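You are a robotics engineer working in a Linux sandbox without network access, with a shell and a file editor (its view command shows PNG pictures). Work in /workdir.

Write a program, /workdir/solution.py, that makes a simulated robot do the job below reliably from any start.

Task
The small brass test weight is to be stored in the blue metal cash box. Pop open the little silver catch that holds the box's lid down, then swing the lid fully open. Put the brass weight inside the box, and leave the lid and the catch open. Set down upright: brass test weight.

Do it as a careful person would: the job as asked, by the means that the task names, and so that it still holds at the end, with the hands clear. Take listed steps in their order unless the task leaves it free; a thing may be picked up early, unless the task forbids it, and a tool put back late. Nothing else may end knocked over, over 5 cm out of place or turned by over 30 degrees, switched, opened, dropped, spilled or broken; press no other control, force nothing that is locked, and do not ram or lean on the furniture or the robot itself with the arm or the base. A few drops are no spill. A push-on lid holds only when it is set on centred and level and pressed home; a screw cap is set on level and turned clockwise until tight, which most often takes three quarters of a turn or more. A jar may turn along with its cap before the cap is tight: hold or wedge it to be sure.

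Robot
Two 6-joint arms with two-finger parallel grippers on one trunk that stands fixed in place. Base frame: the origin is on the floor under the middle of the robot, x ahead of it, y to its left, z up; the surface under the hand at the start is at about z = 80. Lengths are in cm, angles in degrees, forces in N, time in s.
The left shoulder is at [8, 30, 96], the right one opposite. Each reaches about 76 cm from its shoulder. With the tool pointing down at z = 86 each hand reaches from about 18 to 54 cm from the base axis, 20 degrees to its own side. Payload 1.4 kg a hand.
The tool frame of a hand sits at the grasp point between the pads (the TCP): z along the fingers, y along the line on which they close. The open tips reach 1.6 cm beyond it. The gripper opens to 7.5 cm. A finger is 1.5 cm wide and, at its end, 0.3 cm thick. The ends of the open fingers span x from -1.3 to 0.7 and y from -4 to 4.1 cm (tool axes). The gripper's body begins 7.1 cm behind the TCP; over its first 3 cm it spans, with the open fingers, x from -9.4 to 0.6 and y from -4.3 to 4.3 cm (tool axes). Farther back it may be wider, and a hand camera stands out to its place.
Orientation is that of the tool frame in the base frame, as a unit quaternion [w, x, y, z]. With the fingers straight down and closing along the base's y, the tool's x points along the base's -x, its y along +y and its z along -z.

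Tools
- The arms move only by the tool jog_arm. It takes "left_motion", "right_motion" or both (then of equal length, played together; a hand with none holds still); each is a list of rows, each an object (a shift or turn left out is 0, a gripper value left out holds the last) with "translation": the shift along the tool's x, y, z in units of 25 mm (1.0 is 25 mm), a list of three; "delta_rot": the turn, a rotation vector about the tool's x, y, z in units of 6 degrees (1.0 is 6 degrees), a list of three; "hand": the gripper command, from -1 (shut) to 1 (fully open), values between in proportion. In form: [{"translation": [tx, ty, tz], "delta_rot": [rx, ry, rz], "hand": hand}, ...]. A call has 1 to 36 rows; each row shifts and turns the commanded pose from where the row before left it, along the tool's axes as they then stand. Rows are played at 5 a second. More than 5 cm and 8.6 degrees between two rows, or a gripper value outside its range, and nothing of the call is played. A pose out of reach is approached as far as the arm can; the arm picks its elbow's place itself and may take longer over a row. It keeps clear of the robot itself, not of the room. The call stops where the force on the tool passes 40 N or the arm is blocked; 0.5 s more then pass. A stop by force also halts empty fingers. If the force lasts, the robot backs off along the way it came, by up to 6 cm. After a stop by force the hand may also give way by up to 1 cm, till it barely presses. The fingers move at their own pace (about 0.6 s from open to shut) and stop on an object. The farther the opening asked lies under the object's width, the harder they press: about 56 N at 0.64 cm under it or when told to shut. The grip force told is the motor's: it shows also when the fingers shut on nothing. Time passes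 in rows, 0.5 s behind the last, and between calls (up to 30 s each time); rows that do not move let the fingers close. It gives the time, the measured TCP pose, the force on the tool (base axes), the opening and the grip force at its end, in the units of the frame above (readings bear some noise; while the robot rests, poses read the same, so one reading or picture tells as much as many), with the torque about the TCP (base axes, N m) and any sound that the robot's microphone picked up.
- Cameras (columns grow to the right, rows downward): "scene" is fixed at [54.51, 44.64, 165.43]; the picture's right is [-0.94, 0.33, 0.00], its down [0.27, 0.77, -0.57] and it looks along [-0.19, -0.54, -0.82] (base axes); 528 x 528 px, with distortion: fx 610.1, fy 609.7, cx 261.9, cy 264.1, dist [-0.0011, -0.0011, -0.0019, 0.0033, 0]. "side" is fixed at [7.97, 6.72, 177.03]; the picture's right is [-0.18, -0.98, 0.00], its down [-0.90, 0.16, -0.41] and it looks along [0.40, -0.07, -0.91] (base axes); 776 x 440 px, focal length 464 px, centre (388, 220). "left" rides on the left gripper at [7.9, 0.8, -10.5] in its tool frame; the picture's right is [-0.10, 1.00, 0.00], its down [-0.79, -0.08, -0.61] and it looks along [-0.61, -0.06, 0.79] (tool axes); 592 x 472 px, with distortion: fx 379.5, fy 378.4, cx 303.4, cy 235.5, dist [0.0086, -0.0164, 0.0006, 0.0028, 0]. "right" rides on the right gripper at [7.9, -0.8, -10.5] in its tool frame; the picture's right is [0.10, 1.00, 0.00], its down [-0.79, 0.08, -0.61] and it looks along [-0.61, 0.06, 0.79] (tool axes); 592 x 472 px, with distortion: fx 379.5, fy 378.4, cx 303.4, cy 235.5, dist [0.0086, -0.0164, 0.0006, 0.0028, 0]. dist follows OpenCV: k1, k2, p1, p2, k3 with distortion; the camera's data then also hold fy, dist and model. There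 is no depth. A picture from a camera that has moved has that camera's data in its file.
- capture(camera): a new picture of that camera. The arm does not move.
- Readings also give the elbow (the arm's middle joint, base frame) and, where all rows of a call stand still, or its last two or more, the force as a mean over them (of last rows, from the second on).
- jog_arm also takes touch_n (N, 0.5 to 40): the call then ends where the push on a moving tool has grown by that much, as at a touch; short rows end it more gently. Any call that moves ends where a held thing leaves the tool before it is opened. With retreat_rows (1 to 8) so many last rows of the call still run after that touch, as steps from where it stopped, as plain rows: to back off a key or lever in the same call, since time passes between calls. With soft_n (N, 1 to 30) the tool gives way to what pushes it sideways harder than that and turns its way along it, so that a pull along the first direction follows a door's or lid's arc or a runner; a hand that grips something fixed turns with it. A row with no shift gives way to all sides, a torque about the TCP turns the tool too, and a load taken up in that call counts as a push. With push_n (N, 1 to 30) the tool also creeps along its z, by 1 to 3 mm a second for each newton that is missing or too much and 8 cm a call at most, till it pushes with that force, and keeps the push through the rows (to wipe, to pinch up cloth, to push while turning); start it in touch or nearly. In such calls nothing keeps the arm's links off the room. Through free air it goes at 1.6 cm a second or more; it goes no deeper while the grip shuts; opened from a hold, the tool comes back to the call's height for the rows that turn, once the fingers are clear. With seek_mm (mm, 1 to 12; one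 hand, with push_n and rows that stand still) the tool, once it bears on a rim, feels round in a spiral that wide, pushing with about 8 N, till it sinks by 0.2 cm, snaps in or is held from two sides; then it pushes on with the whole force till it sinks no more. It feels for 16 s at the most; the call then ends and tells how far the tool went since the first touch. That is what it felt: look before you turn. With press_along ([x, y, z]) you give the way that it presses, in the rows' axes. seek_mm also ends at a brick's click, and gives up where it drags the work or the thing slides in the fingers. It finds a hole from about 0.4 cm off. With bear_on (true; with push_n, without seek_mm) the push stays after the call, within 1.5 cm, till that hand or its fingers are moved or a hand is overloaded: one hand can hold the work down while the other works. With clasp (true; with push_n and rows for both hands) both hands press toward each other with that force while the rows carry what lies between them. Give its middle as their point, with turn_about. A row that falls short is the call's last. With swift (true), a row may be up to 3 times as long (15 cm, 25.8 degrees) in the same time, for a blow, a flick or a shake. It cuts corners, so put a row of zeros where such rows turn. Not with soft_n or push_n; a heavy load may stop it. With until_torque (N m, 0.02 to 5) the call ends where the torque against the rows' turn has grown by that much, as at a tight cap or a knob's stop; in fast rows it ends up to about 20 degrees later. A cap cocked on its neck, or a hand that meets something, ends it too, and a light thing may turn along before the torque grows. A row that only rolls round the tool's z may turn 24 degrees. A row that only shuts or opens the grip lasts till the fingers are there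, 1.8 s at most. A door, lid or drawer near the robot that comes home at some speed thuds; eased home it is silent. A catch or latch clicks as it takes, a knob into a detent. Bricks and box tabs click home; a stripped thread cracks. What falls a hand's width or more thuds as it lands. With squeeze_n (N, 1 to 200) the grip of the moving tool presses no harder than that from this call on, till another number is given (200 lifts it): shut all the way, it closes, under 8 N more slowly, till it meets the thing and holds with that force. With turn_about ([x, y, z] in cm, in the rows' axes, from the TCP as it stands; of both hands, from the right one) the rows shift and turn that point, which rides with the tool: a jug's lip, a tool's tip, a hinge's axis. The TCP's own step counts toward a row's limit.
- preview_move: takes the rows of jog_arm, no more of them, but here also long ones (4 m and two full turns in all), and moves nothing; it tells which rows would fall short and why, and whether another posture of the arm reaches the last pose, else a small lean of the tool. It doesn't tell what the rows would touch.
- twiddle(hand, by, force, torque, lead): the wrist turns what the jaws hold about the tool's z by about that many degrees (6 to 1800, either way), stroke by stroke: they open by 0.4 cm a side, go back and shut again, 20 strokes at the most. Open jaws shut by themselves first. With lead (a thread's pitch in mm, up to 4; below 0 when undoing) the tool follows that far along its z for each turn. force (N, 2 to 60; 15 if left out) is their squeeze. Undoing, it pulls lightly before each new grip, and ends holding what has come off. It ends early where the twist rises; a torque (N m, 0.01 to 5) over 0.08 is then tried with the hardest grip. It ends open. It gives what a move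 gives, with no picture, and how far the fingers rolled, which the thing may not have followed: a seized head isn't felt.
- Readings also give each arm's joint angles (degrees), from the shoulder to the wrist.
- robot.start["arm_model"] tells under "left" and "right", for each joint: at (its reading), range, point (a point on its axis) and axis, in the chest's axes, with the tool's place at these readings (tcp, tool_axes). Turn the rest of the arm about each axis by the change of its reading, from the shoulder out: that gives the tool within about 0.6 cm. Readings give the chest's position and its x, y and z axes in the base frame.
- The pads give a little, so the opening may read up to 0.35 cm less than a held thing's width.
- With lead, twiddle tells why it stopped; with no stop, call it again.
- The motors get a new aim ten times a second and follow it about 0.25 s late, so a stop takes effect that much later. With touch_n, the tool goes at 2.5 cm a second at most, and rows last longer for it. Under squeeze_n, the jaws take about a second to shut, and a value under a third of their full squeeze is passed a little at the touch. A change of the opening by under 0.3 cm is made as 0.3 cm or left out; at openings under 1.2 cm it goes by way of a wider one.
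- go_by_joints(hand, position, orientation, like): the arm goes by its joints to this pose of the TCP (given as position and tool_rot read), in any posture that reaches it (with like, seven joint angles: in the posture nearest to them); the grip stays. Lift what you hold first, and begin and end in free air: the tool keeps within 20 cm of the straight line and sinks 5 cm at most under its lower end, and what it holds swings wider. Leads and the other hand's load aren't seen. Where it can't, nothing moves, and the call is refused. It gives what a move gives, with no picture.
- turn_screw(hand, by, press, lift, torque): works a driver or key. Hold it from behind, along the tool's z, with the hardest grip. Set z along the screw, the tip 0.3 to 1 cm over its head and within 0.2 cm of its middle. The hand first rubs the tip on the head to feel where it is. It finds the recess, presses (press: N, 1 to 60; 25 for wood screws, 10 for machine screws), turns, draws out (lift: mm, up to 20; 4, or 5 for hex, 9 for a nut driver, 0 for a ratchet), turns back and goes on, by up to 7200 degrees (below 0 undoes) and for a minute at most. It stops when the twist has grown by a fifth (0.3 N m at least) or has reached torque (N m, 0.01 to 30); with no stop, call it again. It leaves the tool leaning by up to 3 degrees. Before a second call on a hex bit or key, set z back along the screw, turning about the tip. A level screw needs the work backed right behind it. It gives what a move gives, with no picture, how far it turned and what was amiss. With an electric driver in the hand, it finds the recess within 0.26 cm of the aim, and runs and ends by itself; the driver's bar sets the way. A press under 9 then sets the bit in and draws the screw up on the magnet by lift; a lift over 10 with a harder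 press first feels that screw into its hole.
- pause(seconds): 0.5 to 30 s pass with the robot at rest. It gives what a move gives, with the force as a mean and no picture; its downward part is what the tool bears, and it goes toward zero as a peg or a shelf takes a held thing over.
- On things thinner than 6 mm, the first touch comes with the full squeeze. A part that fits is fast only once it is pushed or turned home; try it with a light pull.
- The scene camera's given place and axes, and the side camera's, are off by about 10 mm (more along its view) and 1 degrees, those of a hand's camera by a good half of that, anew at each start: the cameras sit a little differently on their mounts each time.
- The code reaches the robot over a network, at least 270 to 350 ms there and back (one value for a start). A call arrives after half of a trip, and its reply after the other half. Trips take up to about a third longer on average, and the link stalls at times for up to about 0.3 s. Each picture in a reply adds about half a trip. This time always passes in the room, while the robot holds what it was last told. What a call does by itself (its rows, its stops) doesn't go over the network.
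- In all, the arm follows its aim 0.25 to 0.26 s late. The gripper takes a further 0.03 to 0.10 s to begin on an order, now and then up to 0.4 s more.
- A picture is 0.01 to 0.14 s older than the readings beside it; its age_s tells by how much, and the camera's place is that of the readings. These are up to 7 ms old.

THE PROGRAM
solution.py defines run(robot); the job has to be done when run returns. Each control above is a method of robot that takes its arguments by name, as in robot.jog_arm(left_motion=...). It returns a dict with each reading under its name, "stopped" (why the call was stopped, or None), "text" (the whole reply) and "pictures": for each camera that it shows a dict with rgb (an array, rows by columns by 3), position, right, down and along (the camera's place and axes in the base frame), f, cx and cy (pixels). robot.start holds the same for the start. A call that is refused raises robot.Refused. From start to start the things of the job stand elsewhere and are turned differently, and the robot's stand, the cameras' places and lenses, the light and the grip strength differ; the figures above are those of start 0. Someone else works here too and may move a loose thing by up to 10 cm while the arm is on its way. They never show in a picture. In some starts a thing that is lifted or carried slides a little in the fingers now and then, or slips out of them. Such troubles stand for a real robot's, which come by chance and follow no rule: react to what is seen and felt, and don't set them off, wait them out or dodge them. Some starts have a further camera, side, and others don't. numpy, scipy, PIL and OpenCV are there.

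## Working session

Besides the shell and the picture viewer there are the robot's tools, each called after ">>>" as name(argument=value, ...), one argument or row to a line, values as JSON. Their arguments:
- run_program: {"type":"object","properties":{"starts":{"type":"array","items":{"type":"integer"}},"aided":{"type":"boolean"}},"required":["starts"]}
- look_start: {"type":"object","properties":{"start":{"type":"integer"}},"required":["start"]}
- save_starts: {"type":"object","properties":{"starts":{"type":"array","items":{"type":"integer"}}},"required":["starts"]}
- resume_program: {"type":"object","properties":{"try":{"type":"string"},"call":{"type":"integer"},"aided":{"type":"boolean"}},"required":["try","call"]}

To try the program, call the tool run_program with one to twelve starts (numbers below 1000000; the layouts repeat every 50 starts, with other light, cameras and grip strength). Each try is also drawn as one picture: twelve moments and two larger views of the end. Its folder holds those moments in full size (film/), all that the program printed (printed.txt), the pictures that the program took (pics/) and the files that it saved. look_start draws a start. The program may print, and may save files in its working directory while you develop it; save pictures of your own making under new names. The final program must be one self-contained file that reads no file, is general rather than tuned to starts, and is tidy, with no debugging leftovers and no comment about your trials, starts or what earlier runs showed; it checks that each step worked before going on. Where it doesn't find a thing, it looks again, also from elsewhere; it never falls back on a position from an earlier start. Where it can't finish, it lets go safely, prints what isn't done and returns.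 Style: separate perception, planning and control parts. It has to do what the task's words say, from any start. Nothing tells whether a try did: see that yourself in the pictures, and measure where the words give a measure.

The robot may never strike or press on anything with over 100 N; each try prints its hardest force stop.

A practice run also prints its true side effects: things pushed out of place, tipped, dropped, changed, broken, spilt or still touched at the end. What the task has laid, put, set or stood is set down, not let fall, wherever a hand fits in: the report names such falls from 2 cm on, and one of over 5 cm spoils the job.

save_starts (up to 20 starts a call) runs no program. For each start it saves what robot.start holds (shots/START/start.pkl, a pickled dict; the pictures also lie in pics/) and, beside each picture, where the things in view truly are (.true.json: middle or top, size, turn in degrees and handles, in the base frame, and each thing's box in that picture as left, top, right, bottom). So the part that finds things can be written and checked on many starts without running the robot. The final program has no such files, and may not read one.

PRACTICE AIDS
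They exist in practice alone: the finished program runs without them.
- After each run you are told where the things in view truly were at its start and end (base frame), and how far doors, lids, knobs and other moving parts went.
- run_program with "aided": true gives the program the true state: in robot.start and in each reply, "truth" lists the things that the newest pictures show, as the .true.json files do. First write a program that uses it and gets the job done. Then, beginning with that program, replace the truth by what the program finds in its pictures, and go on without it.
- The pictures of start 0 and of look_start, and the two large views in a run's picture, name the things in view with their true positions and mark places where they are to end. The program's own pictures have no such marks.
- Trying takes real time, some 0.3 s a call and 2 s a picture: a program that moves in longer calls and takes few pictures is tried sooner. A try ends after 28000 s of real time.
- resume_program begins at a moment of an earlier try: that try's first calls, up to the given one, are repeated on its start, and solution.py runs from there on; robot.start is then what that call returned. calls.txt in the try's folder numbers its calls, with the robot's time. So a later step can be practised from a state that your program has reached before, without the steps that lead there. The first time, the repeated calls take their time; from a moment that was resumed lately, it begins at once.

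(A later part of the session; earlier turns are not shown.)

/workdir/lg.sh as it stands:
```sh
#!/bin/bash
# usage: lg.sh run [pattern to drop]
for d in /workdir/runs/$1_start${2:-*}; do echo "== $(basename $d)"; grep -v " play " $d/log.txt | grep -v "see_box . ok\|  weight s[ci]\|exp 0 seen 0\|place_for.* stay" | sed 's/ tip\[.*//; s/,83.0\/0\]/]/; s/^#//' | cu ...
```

>>> run_program(
  starts=[162,163,150,155,161,174,156,180],
  aided=true,
)

```text
start 162: the program ran to its end; ended at 571 s after 282 calls; force stops 0; side effects: none; picture: runs/030_start162/film.png
truly, at the start (base frame, cm): float box catch middle [63.5, -8.1, 85.5], turned to 0.0 degrees (shut 0.0, open 80.0); float box lid middle [54.9, -6.4, 87.9], turned to -0.0 degrees (shut 0.0, open 105.0); brass test weight middle [47.3, 18.2, 83.0], turned -50.0 degrees; float box middle [54.6, -6.6, 83.7], turned 82.0 degrees; print key middle [81.5, 38.0, 85.8], slid to -0.0 (shut 0.0, open 0.4); scale power switch middle [83.8, 30.8, 85.8], turned to -9.0 degrees (shut 9.0, open -9.0); onion key middle [81.5, 44.4, 85.8], slid to -0.0 (shut 0.0, open 0.4)
truly, at the end (base frame, cm): float box catch middle [59.4, -12.6, 84.7], turned to 80.0 degrees (shut 0.0, open 80.0); float box lid middle [43.5, -1.9, 95.8], turned to 105.0 degrees (shut 0.0, open 105.0); brass test weight middle [57.0, 0.0, 83.3], turned -35.0 degrees; float box top [52.1, -7.3, 80.3], turned 59.0 degrees
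truly, parts that move: float box catch turns from 0 (shut) to 80 (open) degrees: 0 at the start, 0 to 80 on the way, 80 at the end; float box lid turns from 0 (shut) to 105 (open) degrees: -0 at the start, -0 to 105 on the way, 105 at the end; print key slides from 0 (shut) to 4 (open) mm: -0 at the start, -0 to -0 on the way, -0 at the end; scale power switch turns from 9 (shut) to -9 (open) degrees: -9 at the start, -9 to -9 on the way, -9 at the end; onion key slides from 0 (shut) to 4 (open) mm: -0 at the start, -0 to -0 on the way, -0 at the end; label roll lid turns from 0 (shut) to 105 (open) degrees: -0 at the start, -0 to -0 on the way, -0 at the end; tare key slides from 0 (shut) to 4 (open) mm: -0 at the start, -0 to -0 on the way, -0 at the end; chilli key slides from 0 (shut) to 4 (open) mm: -0 at the start, -0 to -0 on the way, -0 at the end

start 163: the program ran to its end; ended at 268 s after 148 calls; force stops 0; side effects: none; picture: runs/030_start163/film.png
truly, at the start (base frame, cm): float box catch middle [46.4, -4.8, 85.5], turned to 0.0 degrees (shut 0.0, open 80.0); float box lid middle [45.1, 3.9, 87.9], turned to -0.0 degrees (shut 0.0, open 105.0); brass test weight middle [49.5, 38.3, 83.0], turned -173.0 degrees; float box middle [44.9, 4.1, 83.7], turned 11.0 degrees; print key middle [71.5, 43.0, 85.8], slid to -0.0 (shut 0.0, open 0.4); scale power switch middle [73.8, 35.8, 85.8], turned to -9.0 degrees (shut 9.0, open -9.0); label printer middle [74.6, 27.1, 83.6], turned -90.0 degrees; onion key middle [71.5, 49.4, 85.8], slid to -0.0 (shut 0.0, open 0.4); tare key middle [75.9, 44.0, 85.8], slid to -0.0 (shut 0.0, open 0.4); lime key middle [71.5, 54.0, 85.8], slid to -0.0 (shut 0.0, open 0.4); label roll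 lid middle [79.5, 27.1, 87.6], turned to -0.0 degrees (shut 0.0, open 105.0); chilli key middle [75.9, 49.4, 85.8], slid to -0.0 (shut 0.0, open 0.4); avocado key middle [71.5, 58.6, 85.8], slid to -0.0 (shut 0.0, open 0.4); cucumber key middle [75.9, 54.0, 85.8], slid to -0.0 (shut 0.0, open 0.4)
truly, at the end (base frame, cm): float box catch middle [45.9, -4.5, 84.7], turned to 80.0 degrees (shut 0.0, open 80.0); float box lid middle [43.2, 14.4, 95.8], turned to 105.0 degrees (shut 0.0, open 105.0); brass test weight middle [41.5, 4.1, 83.3], turned 107.0 degrees; float box top [44.9, 4.4, 80.3], turned 11.0 degrees
truly, parts that move: float box catch turns from 0 (shut) to 80 (open) degrees: 0 at the start, 0 to 80 on the way, 80 at the end; float box lid turns from 0 (shut) to 105 (open) degrees: -0 at the start, -0 to 105 on the way, 105 at the end; print key slides from 0 (shut) to 4 (open) mm: -0 at the start, -0 to -0 on the way, -0 at the end; scale power switch turns from 9 (shut) to -9 (open) degrees: -9 at the start, -9 to -9 on the way, -9 at the end; onion key slides from 0 (shut) to 4 (open) mm: -0 at the start, -0 to -0 on the way, -0 at the end; tare key slides from 0 (shut) to 4 (open) mm: -0 at the start, -0 to -0 on the way, -0 at the end; lime key slides from 0 (shut) to 4 (open) mm: -0 at the start, -0 to -0 on the way, -0 at the end; label roll lid turns from 0 (shut) to 105 (open) degrees: -0 at the start, -0 to -0 on the way, -0 at the end

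start 150: the program ran to its end; ended at 313 s after 182 calls; force stops 0; side effects: none; picture: runs/030_start150/film.png
truly, at the start (base frame, cm): float box catch middle [35.6, -3.1, 85.5], turned to 0.0 degrees (shut 0.0, open 80.0); float box lid middle [44.4, -3.4, 87.9], turned to -0.0 degrees (shut 0.0, open 105.0); brass test weight middle [58.6, 17.6, 83.0], turned -93.0 degrees; float box middle [44.6, -3.2, 83.7], turned -89.0 degrees; label printer middle [74.6, 17.1, 83.6], turned -90.0 degrees; label roll lid middle [79.5, 17.1, 87.6], turned to -0.0 degrees (shut 0.0, open 105.0)
truly, at the end (base frame, cm): float box catch middle [35.6, -4.3, 84.7], turned to 80.0 degrees (shut 0.0, open 80.0); float box lid middle [54.8, -3.8, 95.8], turned to 105.0 degrees (shut 0.0, open 105.0); brass test weight middle [43.3, -3.3, 83.3], turned -100.0 degrees; float box top [44.6, -4.3, 80.3], turned -86.0 degrees
truly, parts that move: float box catch turns from 0 (shut) to 80 (open) degrees: 0 at the start, 0 to 80 on the way, 80 at the end; float box lid turns from 0 (shut) to 105 (open) degrees: -0 at the start, -0 to 105 on the way, 105 at the end; label roll lid turns from 0 (shut) to 105 (open) degrees: -0 at the start, -0 to -0 on the way, -0 at the end; print key slides from 0 (shut) to 4 (open) mm: -0 at the start, -0 to -0 on the way, -0 at the end; onion key slides from 0 (shut) to 4 (open) mm: -0 at the start, -0 to -0 on the way, -0 at the end; scale power switch turns from 9 (shut) to -9 (open) degrees: -9 at the start, -9 to -9 on the way, -9 at the end; dial scale needle turns from -45 (shut) to 390 (open) degrees: 0.2 at the start, 0.2 to 0.2 on the way, 0.2 at the end; dial scale plate slides from -2 (shut) to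 21 (open) mm: 0 at the start, 0 to 0 on the way, 0 at the end

start 155: the program ran to its end; ended at 274 s after 146 calls; force stops 0; side effects: none; picture: runs/030_start155/film.png
truly, at the start (base frame, cm): float box catch middle [64.3, 4.8, 85.5], turned to 0.0 degrees (shut 0.0, open 80.0); float box lid middle [61.1, -3.3, 87.9], turned to -0.0 degrees (shut 0.0, open 105.0); brass test weight middle [65.7, 11.3, 83.0], turned -88.0 degrees; float box middle [61.2, -3.6, 83.7], turned 161.0 degrees
truly, at the end (base frame, cm): float box catch middle [64.4, 4.4, 84.7], turned to 80.0 degrees (shut 0.0, open 80.0); float box lid middle [57.5, -13.5, 95.8], turned to 105.0 degrees (shut 0.0, open 105.0); brass test weight middle [56.1, -2.9, 83.3], turned -87.0 degrees; float box top [60.9, -3.9, 80.3], turned 162.0 degrees
truly, parts that move: float box catch turns from 0 (shut) to 80 (open) degrees: 0 at the start, 0 to 80 on the way, 80 at the end; float box lid turns from 0 (shut) to 105 (open) degrees: -0 at the start, -0 to 105 on the way, 105 at the end; label roll lid turns from 0 (shut) to 105 (open) degrees: -0 at the start, -0 to -0 on the way, -0 at the end; lime key slides from 0 (shut) to 4 (open) mm: -0 at the start, -0 to -0 on the way, -0 at the end; dial scale needle turns from -45 (shut) to 390 (open) degrees: 0.2 at the start, 0.2 to 0.2 on the way, 0.2 at the end; scale power switch turns from 9 (shut) to -9 (open) degrees: -9 at the start, -9 to -9 on the way, -9 at the end

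start 161: the program ran to its end; ended at 281 s after 150 calls; force stops 0; side effects: none; picture: runs/030_start161/film.png
truly, at the start (base frame, cm): float box catch middle [55.4, 0.3, 85.5], turned to 0.0 degrees (shut 0.0, open 80.0); float box lid middle [58.4, -8.0, 87.9], turned to -0.0 degrees (shut 0.0, open 105.0); brass test weight middle [59.9, 8.8, 83.0], turned 131.0 degrees; float box middle [58.7, -8.1, 83.7], turned -157.0 degrees; label printer middle [74.6, 22.1, 83.6], turned -90.0 degrees; label roll lid middle [79.5, 22.1, 87.6], turned to -0.0 degrees (shut 0.0, open 105.0)
truly, at the end (base frame, cm): float box catch middle [55.2, -0.3, 84.7], turned to 79.8 degrees (shut 0.0, open 80.0); float box lid middle [62.3, -18.1, 95.8], turned to 105.0 degrees (shut 0.0, open 105.0); brass test weight middle [54.5, -10.6, 83.3], turned 92.0 degrees; float box top [58.3, -8.8, 80.3], turned -155.0 degrees
truly, parts that move: float box catch turns from 0 (shut) to 80 (open) degrees: 0 at the start, 0 to 80 on the way, 79.8 at the end; float box lid turns from 0 (shut) to 105 (open) degrees: -0 at the start, -0 to 105 on the way, 105 at the end; label roll lid turns from 0 (shut) to 105 (open) degrees: -0 at the start, -0 to -0 on the way, -0 at the end; print key slides from 0 (shut) to 4 (open) mm: -0 at the start, -0 to -0 on the way, -0 at the end; scale power switch turns from 9 (shut) to -9 (open) degrees: -9 at the start, -9 to -9 on the way, -9 at the end; dial scale needle turns from -45 (shut) to 390 (open) degrees: 0.2 at the start, 0.2 to 0.2 on the way, 0.2 at the end; onion key slides from 0 (shut) to 4 (open) mm: -0 at the start, -0 to -0 on the way, -0 at the end; dial scale plate slides from -2 (shut)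 to 21 (open) mm: 0 at the start, 0 to 0 on the way, 0 at the end

start 174: the program ran to its end; ended at 272 s after 149 calls; force stops 0; side effects: none; picture: runs/030_start174/film.png
truly, at the start (base frame, cm): float box catch middle [64.3, -3.3, 85.5], turned to 0.0 degrees (shut 0.0, open 80.0); float box lid middle [60.5, -11.2, 87.9], turned to -0.0 degrees (shut 0.0, open 105.0); brass test weight middle [72.9, 4.8, 83.0], turned 150.0 degrees; float box middle [60.6, -11.5, 83.7], turned 157.0 degrees
truly, at the end (base frame, cm): float box catch middle [64.5, -3.4, 84.7], turned to 80.0 degrees (shut 0.0, open 80.0); float box lid middle [56.3, -20.8, 95.8], turned to 105.0 degrees (shut 0.0, open 105.0); brass test weight middle [57.5, -10.6, 83.3], turned 151.0 degrees; float box top [60.4, -11.5, 80.3], turned 157.0 degrees
truly, parts that move: float box catch turns from 0 (shut) to 80 (open) degrees: 0 at the start, 0 to 80 on the way, 80 at the end; float box lid turns from 0 (shut) to 105 (open) degrees: -0 at the start, -0 to 105 on the way, 105 at the end; label roll lid turns from 0 (shut) to 105 (open) degrees: -0 at the start, -0 to -0 on the way, -0 at the end; dial scale needle turns from -45 (shut) to 390 (open) degrees: 0.2 at the start, 0.2 to 0.2 on the way, 0.2 at the end

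start 156: the program ran to its end; ended at 280 s after 160 calls; force stops 0; side effects: none; picture: runs/030_start156/film.png
truly, at the start (base frame, cm): float box catch middle [54.7, -5.6, 85.5], turned to 0.0 degrees (shut 0.0, open 80.0); float box lid middle [61.5, 0.0, 87.9], turned to -0.0 degrees (shut 0.0, open 105.0); brass test weight middle [56.3, 22.5, 83.0], turned 11.0 degrees; float box middle [61.5, 0.3, 83.7], turned -48.0 degrees; print key middle [76.5, 38.0, 85.8], slid to -0.0 (shut 0.0, open 0.4); scale power switch middle [78.8, 30.8, 85.8], turned to -9.0 degrees (shut 9.0, open -9.0); onion key middle [76.5, 44.4, 85.8], slid to -0.0 (shut 0.0, open 0.4); label printer middle [79.6, 22.1, 83.6], turned -90.0 degrees; lime key middle [76.5, 49.0, 85.8], slid to -0.0 (shut 0.0, open 0.4); tare key middle [80.9, 39.0, 85.8], slid to -0.0 (shut 0.0, open 0.4); chilli key middle [80.9, 44.4, 85.8], slid to -0.0 (shut 0.0, open 0.4); avocado key middle [76.5, 53.6, 85.8], slid to -0.0 (shut 0.0, open 0.4)
truly, at the end (base frame, cm): float box catch middle [54.7, -5.3, 84.7], turned to 80.0 degrees (shut 0.0, open 80.0); float box lid middle [69.3, 7.0, 95.8], turned to 105.0 degrees (shut 0.0, open 105.0); brass test weight middle [57.3, 4.4, 83.3], turned 32.0 degrees; float box top [61.7, 0.3, 80.3], turned -47.0 degrees
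truly, parts that move: float box catch turns from 0 (shut) to 80 (open) degrees: 0 at the start, 0 to 80 on the way, 80 at the end; float box lid turns from 0 (shut) to 105 (open) degrees: -0 at the start, -0 to 105 on the way, 105 at the end; print key slides from 0 (shut) to 4 (open) mm: -0 at the start, -0 to -0 on the way, -0 at the end; scale power switch turns from 9 (shut) to -9 (open) degrees: -9 at the start, -9 to -9 on the way, -9 at the end; onion key slides from 0 (shut) to 4 (open) mm: -0 at the start, -0 to -0 on the way, -0 at the end; lime key slides from 0 (shut) to 4 (open) mm: -0 at the start, -0 to -0 on the way, -0 at the end; tare key slides from 0 (shut) to 4 (open) mm: -0 at the start, -0 to -0 on the way, -0 at the end; chilli key slides from 0 (shut) to 4 (open) mm: -0 at the start, -0 to -0 on the way, -0 at the end

start 180: the program ran to its end; ended at 427 s after 236 calls; force stops 0; side effects: none; picture: runs/030_start180/film.png
truly, at the start (base frame, cm): float box catch middle [56.3, -16.9, 85.5], turned to 0.0 degrees (shut 0.0, open 80.0); float box lid middle [49.5, -22.5, 87.9], turned to -0.0 degrees (shut 0.0, open 105.0); brass test weight middle [54.0, 12.1, 83.0], turned -164.0 degrees; float box middle [49.5, -22.8, 83.7], turned 133.0 degrees; print key middle [71.5, 33.0, 85.8], slid to -0.0 (shut 0.0, open 0.4); onion key middle [71.5, 39.4, 85.8], slid to -0.0 (shut 0.0, open 0.4); scale power switch middle [73.8, 25.8, 85.8], turned to -9.0 degrees (shut 9.0, open -9.0); lime key middle [71.5, 44.0, 85.8], slid to -0.0 (shut 0.0, open 0.4); tare key middle [75.9, 34.0, 85.8], slid to -0.0 (shut 0.0, open 0.4); label printer middle [74.6, 17.1, 83.6], turned -90.0 degrees; avocado key middle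 [71.5, 48.6, 85.8], slid to -0.0 (shut 0.0, open 0.4); chilli key middle [75.9, 39.4, 85.8], slid to -0.0 (shut 0.0, open 0.4); cucumber key middle [75.9, 44.0, 85.8], slid to -0.0 (shut 0.0, open 0.4); tomato key middle [75.9, 48.6, 85.8], slid to -0.0 (shut 0.0, open 0.4); label roll lid middle [79.5, 17.1, 87.6], turned to -0.0 degrees (shut 0.0, open 105.0)
truly, at the end (base frame, cm): float box catch middle [56.2, -17.3, 84.7], turned to 79.8 degrees (shut 0.0, open 80.0); float box lid middle [41.5, -29.6, 95.8], turned to 105.0 degrees (shut 0.0, open 105.0); brass test weight middle [50.5, -24.8, 83.3], turned -62.0 degrees; float box top [49.1, -22.9, 80.3], turned 133.0 degrees; float box middle [49.1, -22.9, 83.7], turned 133.0 degrees
truly, parts that move: float box catch turns from 0 (shut) to 80 (open) degrees: 0 at the start, 0 to 80 on the way, 79.8 at the end; float box lid turns from 0 (shut) to 105 (open) degrees: -0 at the start, -0 to 105 on the way, 105 at the end; print key slides from 0 (shut) to 4 (open) mm: -0 at the start, -0 to -0 on the way, -0 at the end; onion key slides from 0 (shut) to 4 (open) mm: -0 at the start, -0 to -0 on the way, -0 at the end; scale power switch turns from 9 (shut) to -9 (open) degrees: -9 at the start, -9 to -9 on the way, -9 at the end; lime key slides from 0 (shut) to 4 (open) mm: -0 at the start, -0 to -0 on the way, -0 at the end; tare key slides from 0 (shut) to 4 (open) mm: -0 at the start, -0 to -0 on the way, -0 at the end; avocado key slides from 0 (shut) to 4 (open) mm: -0 at the start, -0 to -0 on the way, -0 at the end
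```

```bash
cd /workdir; grep -h "PRINT\|BAD\|heard\|END\|Traceback" runs/030*/log.txt | cut -c1-190; ./lg.sh 030 162
```

```text
#182 PRINT The weight stands in the open box. T[c80.0 l105.0 b44.6,-4.3,-86.0 w43.3,-3.3,83.3/0]
END calls 182 t311.6 cpu70 real427 T[c80.0 l105.0 b44.6,-4.3,-86.0 w43.3,-3.3,83.3/0]
#146 PRINT The weight stands in the open box. T[c80.0 l105.0 b60.9,-3.9,162.0 w56.1,-2.9,83.3/0]
END calls 146 t272.1 cpu68 real396 T[c80.0 l105.0 b60.9,-3.9,162.0 w56.1,-2.9,83.3/0]
#160 PRINT The weight stands in the open box. T[c80.0 l105.0 b61.7,0.3,-47.0 w57.3,4.4,83.3/0]
END calls 160 t279.1 cpu65 real423 T[c80.0 l105.0 b61.7,0.3,-47.0 w57.3,4.4,83.3/0]
#150 PRINT The weight stands in the open box. T[c79.8 l105.0 b58.3,-8.8,-155.0 w54.5,-10.6,83.3/0]
END calls 150 t279.7 cpu68 real413 T[c79.8 l105.0 b58.3,-8.8,-155.0 w54.5,-10.6,83.3/0]
#282 PRINT The weight stands in the open box. T[c80.0 l105.0 b52.1,-7.3,59.0 w57.0,0.0,83.3/0]
END calls 282 t569.5 cpu179 real851 T[c80.0 l105.0 b52.1,-7.3,59.0 w57.0,0.0,83.3/0]
#148 PRINT The weight stands in the open box. T[c80.0 l105.0 b44.9,4.4,11.0 w41.5,4.1,83.3/0]
END calls 148 t266.5 cpu68 real383 T[c80.0 l105.0 b44.9,4.4,11.0 w41.5,4.1,83.3/0]
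#149 PRINT The weight stands in the open box. T[c80.0 l105.0 b60.4,-11.5,157.0 w57.5,-10.6,83.3/0]
END calls 149 t270.5 cpu67 real405 T[c80.0 l105.0 b60.4,-11.5,157.0 w57.5,-10.6,83.3/0]
#236 PRINT The weight stands in the open box. T[c79.8 l105.0 b49.1,-22.9,133.0 w50.5,-24.8,83.3/0]
END calls 236 t425.5 cpu84 real605 T[c79.8 l105.0 b49.1,-22.9,133.0 w50.5,-24.8,83.3/0]
== 030_start162
10 find_box True [54.05 -5.8  81.84] lid0.0 edge0.0 home[0.0,0] T[c0.0 l-0.0 b54.6,-6.6,82.0 w47.3,18.2]
14 place_for_catch ([-1.2, 1.6], -20) right
38 swing left w0.0 legs1 -1.9 T[c0.0 l-0.0 b54.6,-9.0,76.0 w47.3,18.2]
43 find_box True [55.05 -8.83 75.94] lid0.0 edge44.5 home[2.4,6] T[c0.0 l-0.0 b54.6,-9.0,76.0 w47.3,18.2]
45 drag_box home[2.4,6] T[c0.0 l-0.0 b54.6,-9.0,76.0 w47.3,18.2]
45 place_for_catch ([-0.1, 3.1], -39) right
71 swing right w0.8 legs1 -1.8 T[c0.0 l-0.0 b49.3,-7.4,35.0 w47.3,18.2]
76 find_box True [50.05 -7.21 35.21] lid0.0 edge44.5 home[5.4,47] T[c0.0 l-0.0 b49.3,-7.4,35.0 w47.3,18.2]
78 drag_box home[5.4,47] T[c0.0 l-0.0 b49.3,-7.4,35.0 w47.3,18.2]
106 read_catch exp 51 seen 46 (16.7) asp1.9 -> 46 T[c46.3 l-0.0 b49.5,-7.3,36.0 w47.3,18.2]
106 push_catch right -2.1 40-40
134 read_catch exp 80 seen 80 (11.6) asp1.8 -> 80 T[c80.0 l-0.0 b49.5,-7.3,36.0 w47.3,18.2]
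134 push_catch right -1.1 80-80
134 place_for_lid ([2.5, -0.7], 7) right
153 swing right w0.0 legs1 -0.0 T[c80.0 l-0.0 b51.7,-6.2,44.0 w47.3,18.2]
158 find_box True [52.73 -6.1  44.27] lid0.0 edge44.5 home[2.9,38] T[c80.0 l-0.0 b51.7,-6.2,44.0 w47.3,18.2]
160 drag_box home[2.9,38] T[c80.0 l-0.0 b51.7,-6.2,44.0 w47.3,18.2]
160 place_for_lid ([-0.7, -2.5], 9) right
178 swing right w0.0 legs1 -0.1 T[c80.0 l-0.0 b53.3,-7.6,54.0 w47.3,18.2]
183 find_box True [54.33 -7.5  54.28] lid0.0 edge44.5 home[1.7,28] T[c80.0 l-0.0 b53.3,-7.6,54.0 w47.3,18.2]
185 drag_box home[1.7,28] T[c80.0 l-0.0 b53.3,-7.6,54.0 w47.3,18.2]
185 place_for_lid ([-0.1, 0.5], 8) right
204 swing right w0.8 legs1 -0.5 T[c80.0 l-0.0 b53.4,-7.2,59.0 w47.3,18.2]
209 find_box True [54.48 -7.12 59.55] lid0.0 edge44.5 home[1.3,23] T[c80.0 l-0.0 b53.4,-7.2,59.0 w47.3,18.2]
211 drag_box home[1.3,23] T[c80.0 l-0.0 b53.4,-7.2,59.0 w47.3,18.2]
234 swing right w0.8 legs1 -1.2 T[c80.0 l105.0 b52.1,-7.3,59.0 w47.3,18.2]
239 find_box True [53.23 -7.21 59.02] lid105.0 edge44.5 home[2.6,23] T[c80.0 l105.0 b52.1,-7.3,59.0 w47.3,18.2]
241 open_lid 105.0 home[2.6,23] T[c80.0 l105.0 b52.1,-7.3,59.0 w47.3,18.2]
244  weight right 0.91 [49.92 19.01 82.39] up1
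246  weight right 0.93 [48.71 18.41 82.88] up1
255 pick_up r p-42 -1.1 [48.06 18.28] w3.82 strain[-0.15 -2.48 -0.79 -3.62  0.06 -0.14] T[c80.0 l105.0 b52.1,-7.3,59.0 w43.5,15.5,90.0/1]
256  load 0.94 shift[-0.21  0.04  0.23] turn[ 0.   -0.18 -0.  ] T[c80.0 l105.0 b52.1,-7.3,59.0 w43.5,15.5,90.0/1]
260  load 0.79 shift[-0.11 -0.03  0.12] turn[ 0.   -1.48 -0.  ] T[c80.0 l105.0 b52.1,-7.3,59.0 w53.5,-3.1,93.3/16]
277  weight right 0.89 [59.24  0.65 82.82] up1
279  weight right 0.88 [58.74 -0.07 82.74] up1
279 put_down r p-42 -2.1 [58.03 -0.18] T[c80.0 l105.0 b52.1,-7.3,59.0 w57.0,0.0,83.3/0]
282 find_box True [53.22 -7.21 59.  ] lid105.0 edge44.5 home[2.6,23] T[c80.0 l105.0 b52.1,-7.3,59.0 w57.0,0.0,83.3/0]
282 PRINT The weight stands in the open box. T[c80.0 l105.0 b52.1,-7.3,59.0 w57.0,0.0,83.3/0]
END calls 282 t569.5 cpu179 real851 T[c80.0 l105.0 b52.1,-7.3,59.0 w57.0,0.0,83.3/0]
```

>>> run_program(
  starts=[151,152,153,154,157,158,160,164,165,166],
  aided=true,
)

```text
start 151: the program ran to its end; ended at 252 s after 152 calls; force stops 0; side effects: none; picture: runs/031_start151/film.png
truly, at the start (base frame, cm): float box catch middle [49.6, -10.5, 85.5], turned to 0.0 degrees (shut 0.0, open 80.0); float box lid middle [54.2, -3.0, 87.9], turned to -0.0 degrees (shut 0.0, open 105.0); brass test weight middle [49.0, 27.2, 83.0], turned -154.0 degrees; scale power switch middle [68.8, 35.8, 85.8], turned to -9.0 degrees (shut 9.0, open -9.0); print key middle [66.5, 43.0, 85.8], slid to -0.0 (shut 0.0, open 0.4); label printer middle [69.6, 27.1, 83.6], turned -90.0 degrees; float box middle [54.1, -2.7, 83.7], turned -28.0 degrees; onion key middle [66.5, 49.4, 85.8], slid to -0.0 (shut 0.0, open 0.4); tare key middle [70.9, 44.0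, 85.8], slid to -0.0 (shut 0.0, open 0.4); label roll lid middle [74.5, 27.1, 87.6], turned to -0.0 degrees (shut 0.0, open 105.0); lime key middle [66.5, 54.0, 85.8], slid to -0.0 (shut 0.0, open 0.4); chilli key middle [70.9, 49.4, 85.8], slid to -0.0 (shut 0.0, open 0.4); avocado key middle [66.5, 58.6, 85.8], slid to -0.0 (shut 0.0, open 0.4); cucumber key middle [70.9, 54.0, 85.8], slid to -0.0 (shut 0.0, open 0.4); bruised tomato middle [75.5, 9.8, 83.0], turned -90.0 degrees; tomato key middle [70.9, 58.6, 85.8], slid to -0.0 (shut 0.0, open 0.4)
truly, at the end (base frame, cm): float box catch middle [49.7, -10.4, 84.7], turned to 80.0 degrees (shut 0.0, open 80.0); float box lid middle [59.3, 6.2, 95.8], turned to 105.0 degrees (shut 0.0, open 105.0); brass test weight middle [51.1, -0.9, 83.3], turned -159.0 degrees; float box top [54.4, -2.7, 80.3], turned -27.0 degrees; print key middle [66.5, 43.0, 85.8], slid to -0.0 (shut 0.0, open 0.4); onion key middle [66.5, 49.4, 85.8], slid to -0.0 (shut 0.0, open 0.4); lime key middle [66.5, 54.0, 85.8], slid to -0.0 (shut 0.0, open 0.4); scale power switch middle [68.8, 35.8, 85.8], turned to -9.0 degrees (shut 9.0, open -9.0); avocado key middle [66.5, 58.6, 85.8], slid to -0.0 (shut 0.0, open 0.4)
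truly, parts that move: float box catch turns from 0 (shut) to 80 (open) degrees: 0 at the start, 0 to 80 on the way, 80 at the end; float box lid turns from 0 (shut) to 105 (open) degrees: -0 at the start, -0 to 105 on the way, 105 at the end; scale power switch turns from 9 (shut) to -9 (open) degrees: -9 at the start, -9 to -9 on the way, -9 at the end; print key slides from 0 (shut) to 4 (open) mm: -0 at the start, -0 to -0 on the way, -0 at the end; onion key slides from 0 (shut) to 4 (open) mm: -0 at the start, -0 to -0 on the way, -0 at the end; tare key slides from 0 (shut) to 4 (open) mm: -0 at the start, -0 to -0 on the way, -0 at the end; label roll lid turns from 0 (shut) to 105 (open) degrees: -0 at the start, -0 to -0 on the way, -0 at the end; lime key slides from 0 (shut) to 4 (open) mm: -0 at the start, -0 to -0 on the way, -0 at the end

start 152: the program ran to its end; ended at 253 s after 148 calls; force stops 0; side effects: none; picture: runs/031_start152/film.png
truly, at the start (base frame, cm): float box catch middle [33.7, -7.1, 85.5], turned to 0.0 degrees (shut 0.0, open 80.0); float box lid middle [41.8, -10.3, 87.9], turned to -0.0 degrees (shut 0.0, open 105.0); brass test weight middle [54.4, 11.5, 83.0], turned 96.0 degrees; float box middle [42.1, -10.2, 83.7], turned -108.0 degrees; label printer middle [69.6, 22.1, 83.6], turned -90.0 degrees; lime key middle [66.5, 49.0, 85.8], slid to -0.0 (shut 0.0, open 0.4); label roll lid middle [74.5, 22.1, 87.6], turned to -0.0 degrees (shut 0.0, open 105.0); avocado key middle [66.5, 53.6, 85.8], slid to -0.0 (shut 0.0, open 0.4); cucumber key middle [70.9, 49.0, 85.8], slid to -0.0 (shut 0.0, open 0.4); tomato key middle [70.9, 53.6, 85.8], slid to -0.0 (shut 0.0, open 0.4); bruised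 tomato middle [75.5, 4.8, 83.0], turned -90.0 degrees; price scale middle [79.8, 42.0, 96.7], turned -90.0 degrees
truly, at the end (base frame, cm): float box catch middle [33.9, -7.1, 84.7], turned to 80.0 degrees (shut 0.0, open 80.0); float box lid middle [51.9, -13.7, 95.8], turned to 105.0 degrees (shut 0.0, open 105.0); brass test weight middle [42.5, -6.7, 83.3], turned 135.0 degrees; float box top [42.3, -10.5, 80.3], turned -107.0 degrees; float box middle [42.3, -10.5, 83.7], turned -107.0 degrees
truly, parts that move: float box catch turns from 0 (shut) to 80 (open) degrees: 0 at the start, 0 to 80 on the way, 80 at the end; float box lid turns from 0 (shut) to 105 (open) degrees: -0 at the start, -0 to 105 on the way, 105 at the end; lime key slides from 0 (shut) to 4 (open) mm: -0 at the start, -0 to -0 on the way, -0 at the end; label roll lid turns from 0 (shut) to 105 (open) degrees: -0 at the start, -0 to -0 on the way, -0 at the end; avocado key slides from 0 (shut) to 4 (open) mm: -0 at the start, -0 to -0 on the way, -0 at the end; cucumber key slides from 0 (shut) to 4 (open) mm: -0 at the start, -0 to -0 on the way, -0 at the end; tomato key slides from 0 (shut) to 4 (open) mm: -0 at the start, -0 to -0 on the way, -0 at the end; print key slides from 0 (shut) to 4 (open) mm: -0 at the start, -0 to -0 on the way, -0 at the end

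start 153: the program ran to its end; ended at 254 s after 155 calls; force stops 0; side effects: none; picture: runs/031_start153/film.png
truly, at the start (base frame, cm): float box catch middle [37.0, -4.3, 85.5], turned to 0.0 degrees (shut 0.0, open 80.0); float box lid middle [45.8, -3.8, 87.9], turned to -0.0 degrees (shut 0.0, open 105.0); brass test weight middle [55.2, 31.6, 83.0], turned -143.0 degrees; float box middle [46.0, -3.6, 83.7], turned -84.0 degrees; print key middle [71.5, 38.0, 85.8], slid to -0.0 (shut 0.0, open 0.4); scale power switch middle [73.8, 30.8, 85.8], turned to -9.0 degrees (shut 9.0, open -9.0); onion key middle [71.5, 44.4, 85.8], slid to -0.0 (shut 0.0, open 0.4); label printer middle [74.6, 22.1, 83.6], turned -90.0 degrees; lime key middle [71.5, 49.0, 85.8], slid to -0.0 (shut 0.0, open 0.4); tare key middle [75.9, 39.0, 85.8], slid to -0.0 (shut 0.0, open 0.4); chilli key middle [75.9, 44.4, 85.8], slid to -0.0 (shut 0.0, open 0.4); avocado key middle [71.5, 53.6, 85.8], slid to -0.0 (shut 0.0, open 0.4); label roll lid middle [79.5, 22.1, 87.6], turned to -0.0 degrees (shut 0.0, open 105.0); cucumber key middle [75.9, 49.0, 85.8], slid to -0.0 (shut 0.0, open 0.4); tomato key middle [75.9, 53.6, 85.8], slid to -0.0 (shut 0.0, open 0.4)
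truly, at the end (base frame, cm): float box catch middle [37.2, -4.1, 84.7], turned to 80.0 degrees (shut 0.0, open 80.0); float box lid middle [56.3, -2.9, 95.8], turned to 105.0 degrees (shut 0.0, open 105.0); brass test weight middle [43.6, -4.4, 83.3], turned -148.0 degrees; float box top [46.2, -3.8, 80.3], turned -84.0 degrees
truly, parts that move: float box catch turns from 0 (shut) to 80 (open) degrees: 0 at the start, 0 to 80 on the way, 80 at the end; float box lid turns from 0 (shut) to 105 (open) degrees: -0 at the start, -0 to 105 on the way, 105 at the end; print key slides from 0 (shut) to 4 (open) mm: -0 at the start, -0 to -0 on the way, -0 at the end; scale power switch turns from 9 (shut) to -9 (open) degrees: -9 at the start, -9 to -9 on the way, -9 at the end; onion key slides from 0 (shut) to 4 (open) mm: -0 at the start, -0 to -0 on the way, -0 at the end; lime key slides from 0 (shut) to 4 (open) mm: -0 at the start, -0 to -0 on the way, -0 at the end; tare key slides from 0 (shut) to 4 (open) mm: -0 at the start, -0 to -0 on the way, -0 at the end; chilli key slides from 0 (shut) to 4 (open) mm: -0 at the start, -0 to -0 on the way, -0 at the end

start 154: the program ran to its end; ended at 484 s after 277 calls; force stops 0; side effects: none; picture: runs/031_start154/film.png
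truly, at the start (base frame, cm): float box catch middle [64.8, -6.4, 85.5], turned to 0.0 degrees (shut 0.0, open 80.0); float box lid middle [63.6, 2.3, 87.9], turned to -0.0 degrees (shut 0.0, open 105.0); brass test weight middle [54.6, 33.2, 83.0], turned -60.0 degrees; float box middle [63.4, 2.5, 83.7], turned 11.0 degrees; print key middle [76.5, 43.0, 85.8], slid to -0.0 (shut 0.0, open 0.4); scale power switch middle [78.8, 35.8, 85.8], turned to -9.0 degrees (shut 9.0, open -9.0); label printer middle [79.6, 27.1, 83.6], turned -90.0 degrees; onion key middle [76.5, 49.4, 85.8], slid to -0.0 (shut 0.0, open 0.4); tare key middle [80.9, 44.0, 85.8], slid to -0.0 (shut 0.0, open 0.4); lime key middle [76.5, 54.0, 85.8], slid to -0.0 (shut 0.0, open 0.4); label roll lid middle [84.5, 27.1, 87.6], turned to -0.0 degrees (shut 0.0, open 105.0)
truly, at the end (base frame, cm): float box catch middle [64.7, -6.4, 84.7], turned to 80.0 degrees (shut 0.0, open 80.0); float box lid middle [61.8, 12.6, 95.8], turned to 105.0 degrees (shut 0.0, open 105.0); brass test weight middle [60.5, 1.6, 83.3], turned -106.0 degrees; float box top [63.6, 2.6, 80.3], turned 11.0 degrees
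truly, parts that move: float box catch turns from 0 (shut) to 80 (open) degrees: 0 at the start, 0 to 80 on the way, 80 at the end; float box lid turns from 0 (shut) to 105 (open) degrees: -0 at the start, -0 to 105 on the way, 105 at the end; print key slides from 0 (shut) to 4 (open) mm: -0 at the start, -0 to -0 on the way, -0 at the end; scale power switch turns from 9 (shut) to -9 (open) degrees: -9 at the start, -9 to -9 on the way, -9 at the end; onion key slides from 0 (shut) to 4 (open) mm: -0 at the start, -0 to -0 on the way, -0 at the end; tare key slides from 0 (shut) to 4 (open) mm: -0 at the start, -0 to -0 on the way, -0 at the end; lime key slides from 0 (shut) to 4 (open) mm: -0 at the start, -0 to -0 on the way, -0 at the end; label roll lid turns from 0 (shut) to 105 (open) degrees: -0 at the start, -0 to -0 on the way, -0 at the end

start 157: the program ran to its end; ended at 327 s after 168 calls; force stops 0; side effects: none; picture: runs/031_start157/film.png
truly, at the start (base frame, cm): float box catch middle [46.5, -23.7, 85.5], turned to 0.0 degrees (shut 0.0, open 80.0); float box lid middle [52.1, -17.0, 87.9], turned to -0.0 degrees (shut 0.0, open 105.0); brass test weight middle [42.8, 17.9, 83.0], turned -161.0 degrees; float box middle [52.1, -16.7, 83.7], turned -37.0 degrees; print key middle [76.5, 38.0, 85.8], slid to -0.0 (shut 0.0, open 0.4); scale power switch middle [78.8, 30.8, 85.8], turned to -9.0 degrees (shut 9.0, open -9.0); onion key middle [76.5, 44.4, 85.8], slid to -0.0 (shut 0.0, open 0.4); label printer middle [79.6, 22.1, 83.6], turned -90.0 degrees; lime key middle [76.5, 49.0, 85.8], slid to -0.0 (shut 0.0, open 0.4); tare key middle [80.9, 39.0, 85.8], slid to -0.0 (shut 0.0, open 0.4); chilli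 key middle [80.9, 44.4, 85.8], slid to -0.0 (shut 0.0, open 0.4); avocado key middle [76.5, 53.6, 85.8], slid to -0.0 (shut 0.0, open 0.4)
truly, at the end (base frame, cm): float box catch middle [46.2, -23.4, 84.7], turned to 80.0 degrees (shut 0.0, open 80.0); float box lid middle [58.4, -8.7, 95.8], turned to 105.0 degrees (shut 0.0, open 105.0); brass test weight middle [52.0, -17.5, 83.3], turned -136.0 degrees; float box top [52.1, -16.7, 80.3], turned -37.0 degrees; float box middle [52.1, -16.7, 83.7], turned -37.0 degrees
truly, parts that move: float box catch turns from 0 (shut) to 80 (open) degrees: 0 at the start, 0 to 80 on the way, 80 at the end; float box lid turns from 0 (shut) to 105 (open) degrees: -0 at the start, -0 to 105 on the way, 105 at the end; print key slides from 0 (shut) to 4 (open) mm: -0 at the start, -0 to -0 on the way, -0 at the end; scale power switch turns from 9 (shut) to -9 (open) degrees: -9 at the start, -9 to -9 on the way, -9 at the end; onion key slides from 0 (shut) to 4 (open) mm: -0 at the start, -0 to -0 on the way, -0 at the end; lime key slides from 0 (shut) to 4 (open) mm: -0 at the start, -0 to -0 on the way, -0 at the end; tare key slides from 0 (shut) to 4 (open) mm: -0 at the start, -0 to -0 on the way, -0 at the end; chilli key slides from 0 (shut) to 4 (open) mm: -0 at the start, -0 to -0 on the way, -0 at the end

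start 158: the program ran to its end; ended at 257 s after 145 calls; force stops 0; side effects: none; picture: runs/031_start158/film.png
truly, at the start (base frame, cm): float box catch middle [62.1, -25.2, 85.5], turned to 0.0 degrees (shut 0.0, open 80.0); float box lid middle [55.1, -19.9, 87.9], turned to -0.0 degrees (shut 0.0, open 105.0); brass test weight middle [37.9, 5.9, 83.0], turned 79.0 degrees; float box middle [54.8, -19.9, 83.7], turned 56.0 degrees; print key middle [66.5, 33.0, 85.8], slid to -0.0 (shut 0.0, open 0.4); scale power switch middle [68.8, 25.8, 85.8], turned to -9.0 degrees (shut 9.0, open -9.0); label printer middle [69.6, 17.1, 83.6], turned -90.0 degrees; label roll lid middle [74.5, 17.1, 87.6], turned to -0.0 degrees (shut 0.0, open 105.0); price scale middle [79.8, 37.0, 96.7], turned -90.0 degrees
truly, at the end (base frame, cm): float box catch middle [60.8, -24.8, 84.7], turned to 80.0 degrees (shut 0.0, open 80.0); float box lid middle [45.3, -13.5, 95.8], turned to 105.0 degrees (shut 0.0, open 105.0); brass test weight middle [51.8, -21.8, 83.3], turned 121.0 degrees; float box top [53.6, -19.3, 80.3], turned 57.0 degrees; float box middle [53.6, -19.3, 83.7], turned 57.0 degrees; onion key middle [66.5, 39.4, 85.8], slid to -0.0 (shut 0.0, open 0.4); lime key middle [66.5, 44.0, 85.8], slid to -0.0 (shut 0.0, open 0.4); print key middle [66.5, 33.0, 85.8], slid to -0.0 (shut 0.0, open 0.4); avocado key middle [66.5, 48.6, 85.8], slid to -0.0 (shut 0.0, open 0.4); chilli key middle [70.9, 39.4, 85.8], slid to -0.0 (shut 0.0, open 0.4)
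truly, parts that move: float box catch turns from 0 (shut) to 80 (open) degrees: 0 at the start, 0 to 80 on the way, 80 at the end; float box lid turns from 0 (shut) to 105 (open) degrees: -0 at the start, -0 to 105 on the way, 105 at the end; print key slides from 0 (shut) to 4 (open) mm: -0 at the start, -0 to -0 on the way, -0 at the end; scale power switch turns from 9 (shut) to -9 (open) degrees: -9 at the start, -9 to -9 on the way, -9 at the end; label roll lid turns from 0 (shut) to 105 (open) degrees: -0 at the start, -0 to -0 on the way, -0 at the end; onion key slides from 0 (shut) to 4 (open) mm: -0 at the start, -0 to -0 on the way, -0 at the end; lime key slides from 0 (shut) to 4 (open) mm: -0 at the start, -0 to -0 on the way, -0 at the end; avocado key slides from 0 (shut) to 4 (open) mm: -0 at the start, -0 to -0 on the way, -0 at the end

start 160: the program ran to its end; ended at 488 s after 248 calls; force stops 0; side effects: none; picture: runs/031_start160/film.png
truly, at the start (base frame, cm): float box catch middle [67.5, -19.5, 85.5], turned to 0.0 degrees (shut 0.0, open 80.0); float box lid middle [58.9, -17.9, 87.9], turned to -0.0 degrees (shut 0.0, open 105.0); brass test weight middle [43.7, 28.1, 83.0], turned 168.0 degrees; float box middle [58.6, -18.1, 83.7], turned 83.0 degrees; print key middle [71.5, 38.0, 85.8], slid to -0.0 (shut 0.0, open 0.4); scale power switch middle [73.8, 30.8, 85.8], turned to -9.0 degrees (shut 9.0, open -9.0); onion key middle [71.5, 44.4, 85.8], slid to -0.0 (shut 0.0, open 0.4); label printer middle [74.6, 22.1, 83.6], turned -90.0 degrees; lime key middle [71.5, 49.0, 85.8], slid to -0.0 (shut 0.0, open 0.4); tare key middle [75.9, 39.0, 85.8], slid to -0.0 (shut 0.0, open 0.4); chilli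 key middle [75.9, 44.4, 85.8], slid to -0.0 (shut 0.0, open 0.4); avocado key middle [71.5, 53.6, 85.8], slid to -0.0 (shut 0.0, open 0.4); label roll lid middle [79.5, 22.1, 87.6], turned to -0.0 degrees (shut 0.0, open 105.0); cucumber key middle [75.9, 49.0, 85.8], slid to -0.0 (shut 0.0, open 0.4); tomato key middle [75.9, 53.6, 85.8], slid to -0.0 (shut 0.0, open 0.4)
truly, at the end (base frame, cm): float box catch middle [63.9, -24.0, 84.7], turned to 80.0 degrees (shut 0.0, open 80.0); float box lid middle [47.2, -14.6, 95.8], turned to 105.0 degrees (shut 0.0, open 105.0); brass test weight middle [55.1, -22.1, 83.3], turned 0.0 degrees; float box top [56.2, -19.4, 80.3], turned 63.0 degrees; float box middle [56.2, -19.4, 83.7], turned 63.0 degrees
truly, parts that move: float box catch turns from 0 (shut) to 80 (open) degrees: 0 at the start, 0 to 80 on the way, 80 at the end; float box lid turns from 0 (shut) to 105 (open) degrees: -0 at the start, -0 to 105 on the way, 105 at the end; print key slides from 0 (shut) to 4 (open) mm: -0 at the start, -0 to -0 on the way, -0 at the end; scale power switch turns from 9 (shut) to -9 (open) degrees: -9 at the start, -9 to -9 on the way, -9 at the end; onion key slides from 0 (shut) to 4 (open) mm: -0 at the start, -0 to -0 on the way, -0 at the end; lime key slides from 0 (shut) to 4 (open) mm: -0 at the start, -0 to -0 on the way, -0 at the end; tare key slides from 0 (shut) to 4 (open) mm: -0 at the start, -0 to -0 on the way, -0 at the end; chilli key slides from 0 (shut) to 4 (open) mm: -0 at the start, -0 to -0 on the way, -0 at the end

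start 164: the program ran to its end; ended at 292 s after 169 calls; force stops 0; side effects: none; picture: runs/031_start164/film.png
truly, at the start (base frame, cm): float box catch middle [51.8, 0.8, 85.5], turned to 0.0 degrees (shut 0.0, open 80.0); float box lid middle [53.4, -7.8, 87.9], turned to -0.0 degrees (shut 0.0, open 105.0); brass test weight middle [41.9, 17.9, 83.0], turned 46.0 degrees; float box middle [53.7, -8.0, 83.7], turned -166.0 degrees; print key middle [71.5, 33.0, 85.8], slid to -0.0 (shut 0.0, open 0.4); onion key middle [71.5, 39.4, 85.8], slid to -0.0 (shut 0.0, open 0.4); scale power switch middle [73.8, 25.8, 85.8], turned to -9.0 degrees (shut 9.0, open -9.0); lime key middle [71.5, 44.0, 85.8], slid to -0.0 (shut 0.0, open 0.4); tare key middle [75.9, 34.0, 85.8], slid to -0.0 (shut 0.0, open 0.4); avocado key middle [71.5, 48.6, 85.8], slid to -0.0 (shut 0.0, open 0.4); label printer middle [74.6, 17.1, 83.6], turned -90.0 degrees; chilli key middle [75.9, 39.4, 85.8], slid to -0.0 (shut 0.0, open 0.4); cucumber key middle [75.9, 44.0, 85.8], slid to -0.0 (shut 0.0, open 0.4); tomato key middle [75.9, 48.6, 85.8], slid to -0.0 (shut 0.0, open 0.4); label roll lid middle [79.5, 17.1, 87.6], turned to -0.0 degrees (shut 0.0, open 105.0)
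truly, at the end (base frame, cm): float box catch middle [52.2, 0.6, 84.7], turned to 80.0 degrees (shut 0.0, open 80.0); float box lid middle [56.3, -18.1, 95.8], turned to 105.0 degrees (shut 0.0, open 105.0); brass test weight middle [60.2, -6.8, 83.3], turned 19.0 degrees; float box top [53.8, -8.3, 80.3], turned -165.0 degrees
truly, parts that move: float box catch turns from 0 (shut) to 80 (open) degrees: 0 at the start, 0 to 80 on the way, 80 at the end; float box lid turns from 0 (shut) to 105 (open) degrees: -0 at the start, -0 to 105 on the way, 105 at the end; print key slides from 0 (shut) to 4 (open) mm: -0 at the start, -0 to -0 on the way, -0 at the end; onion key slides from 0 (shut) to 4 (open) mm: -0 at the start, -0 to -0 on the way, -0 at the end; scale power switch turns from 9 (shut) to -9 (open) degrees: -9 at the start, -9 to -9 on the way, -9 at the end; lime key slides from 0 (shut) to 4 (open) mm: -0 at the start, -0 to -0 on the way, -0 at the end; tare key slides from 0 (shut) to 4 (open) mm: -0 at the start, -0 to -0 on the way, -0 at the end; avocado key slides from 0 (shut) to 4 (open) mm: -0 at the start, -0 to -0 on the way, -0 at the end

start 165: the program ran to its end; ended at 271 s after 155 calls; force stops 0; side effects: none; picture: runs/031_start165/film.png
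truly, at the start (base frame, cm): float box catch middle [43.8, -12.6, 85.5], turned to 0.0 degrees (shut 0.0, open 80.0); float box lid middle [51.7, -8.8, 87.9], turned to -0.0 degrees (shut 0.0, open 105.0); brass test weight middle [52.8, 30.6, 83.0], turned -24.0 degrees; float box middle [51.8, -8.5, 83.7], turned -62.0 degrees; print key middle [71.5, 43.0, 85.8], slid to -0.0 (shut 0.0, open 0.4); scale power switch middle [73.8, 35.8, 85.8], turned to -9.0 degrees (shut 9.0, open -9.0); label printer middle [74.6, 27.1, 83.6], turned -90.0 degrees; onion key middle [71.5, 49.4, 85.8], slid to -0.0 (shut 0.0, open 0.4); tare key middle [75.9, 44.0, 85.8], slid to -0.0 (shut 0.0, open 0.4); lime key middle [71.5, 54.0, 85.8], slid to -0.0 (shut 0.0, open 0.4); label roll lid middle [79.5, 27.1, 87.6], turned to -0.0 degrees (shut 0.0, open 105.0); chilli key middle [75.9, 49.4, 85.8], slid to -0.0 (shut 0.0, open 0.4); avocado key middle [71.5, 58.6, 85.8], slid to -0.0 (shut 0.0, open 0.4); cucumber key middle [75.9, 54.0, 85.8], slid to -0.0 (shut 0.0, open 0.4)
truly, at the end (base frame, cm): float box catch middle [43.9, -12.2, 84.7], turned to 80.0 degrees (shut 0.0, open 80.0); float box lid middle [61.2, -3.8, 95.8], turned to 105.0 degrees (shut 0.0, open 105.0); brass test weight middle [50.1, -4.4, 83.3], turned -49.0 degrees; float box top [52.1, -8.5, 80.3], turned -61.0 degrees; float box middle [52.1, -8.5, 83.7], turned -61.0 degrees
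truly, parts that move: float box catch turns from 0 (shut) to 80 (open) degrees: 0 at the start, 0 to 80 on the way, 80 at the end; float box lid turns from 0 (shut) to 105 (open) degrees: -0 at the start, -0 to 105 on the way, 105 at the end; print key slides from 0 (shut) to 4 (open) mm: -0 at the start, -0 to -0 on the way, -0 at the end; scale power switch turns from 9 (shut) to -9 (open) degrees: -9 at the start, -9 to -9 on the way, -9 at the end; onion key slides from 0 (shut) to 4 (open) mm: -0 at the start, -0 to -0 on the way, -0 at the end; tare key slides from 0 (shut) to 4 (open) mm: -0 at the start, -0 to -0 on the way, -0 at the end; lime key slides from 0 (shut) to 4 (open) mm: -0 at the start, -0 to -0 on the way, -0 at the end; label roll lid turns from 0 (shut) to 105 (open) degrees: -0 at the start, -0 to -0 on the way, -0 at the end

start 166: the program ran to its end; ended at 372 s after 198 calls; force stops 0; side effects: none; picture: runs/031_start166/film.png
truly, at the start (base frame, cm): float box catch middle [65.7, -16.5, 85.5], turned to 0.0 degrees (shut 0.0, open 80.0); float box lid middle [58.8, -11.1, 87.9], turned to -0.0 degrees (shut 0.0, open 105.0); brass test weight middle [46.2, 19.0, 83.0], turned -74.0 degrees; float box middle [58.5, -11.1, 83.7], turned 55.0 degrees; print key middle [76.5, 43.0, 85.8], slid to -0.0 (shut 0.0, open 0.4); scale power switch middle [78.8, 35.8, 85.8], turned to -9.0 degrees (shut 9.0, open -9.0); label printer middle [79.6, 27.1, 83.6], turned -90.0 degrees; onion key middle [76.5, 49.4, 85.8], slid to -0.0 (shut 0.0, open 0.4); tare key middle [80.9, 44.0, 85.8], slid to -0.0 (shut 0.0, open 0.4); lime key middle [76.5, 54.0, 85.8], slid to -0.0 (shut 0.0, open 0.4)
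truly, at the end (base frame, cm): float box catch middle [62.6, -16.8, 84.7], turned to 80.0 degrees (shut 0.0, open 80.0); float box lid middle [49.4, -2.9, 95.8], turned to 105.0 degrees (shut 0.0, open 105.0); brass test weight middle [62.9, -4.1, 83.3], turned -88.0 degrees; float box top [56.6, -10.1, 80.3], turned 46.0 degrees
truly, parts that move: float box catch turns from 0 (shut) to 80 (open) degrees: 0 at the start, 0 to 80 on the way, 80 at the end; float box lid turns from 0 (shut) to 105 (open) degrees: -0 at the start, -0 to 105 on the way, 105 at the end; print key slides from 0 (shut) to 4 (open) mm: -0 at the start, -0 to -0 on the way, -0 at the end; scale power switch turns from 9 (shut) to -9 (open) degrees: -9 at the start, -9 to -9 on the way, -9 at the end; onion key slides from 0 (shut) to 4 (open) mm: -0 at the start, -0 to -0 on the way, -0 at the end; tare key slides from 0 (shut) to 4 (open) mm: -0 at the start, -0 to -0 on the way, -0 at the end; lime key slides from 0 (shut) to 4 (open) mm: -0 at the start, -0 to -0 on the way, -0 at the end; zero key slides from 0 (shut) to 4 (open) mm: -0 at the start, -0 to -0 on the way, -0 at the end
```

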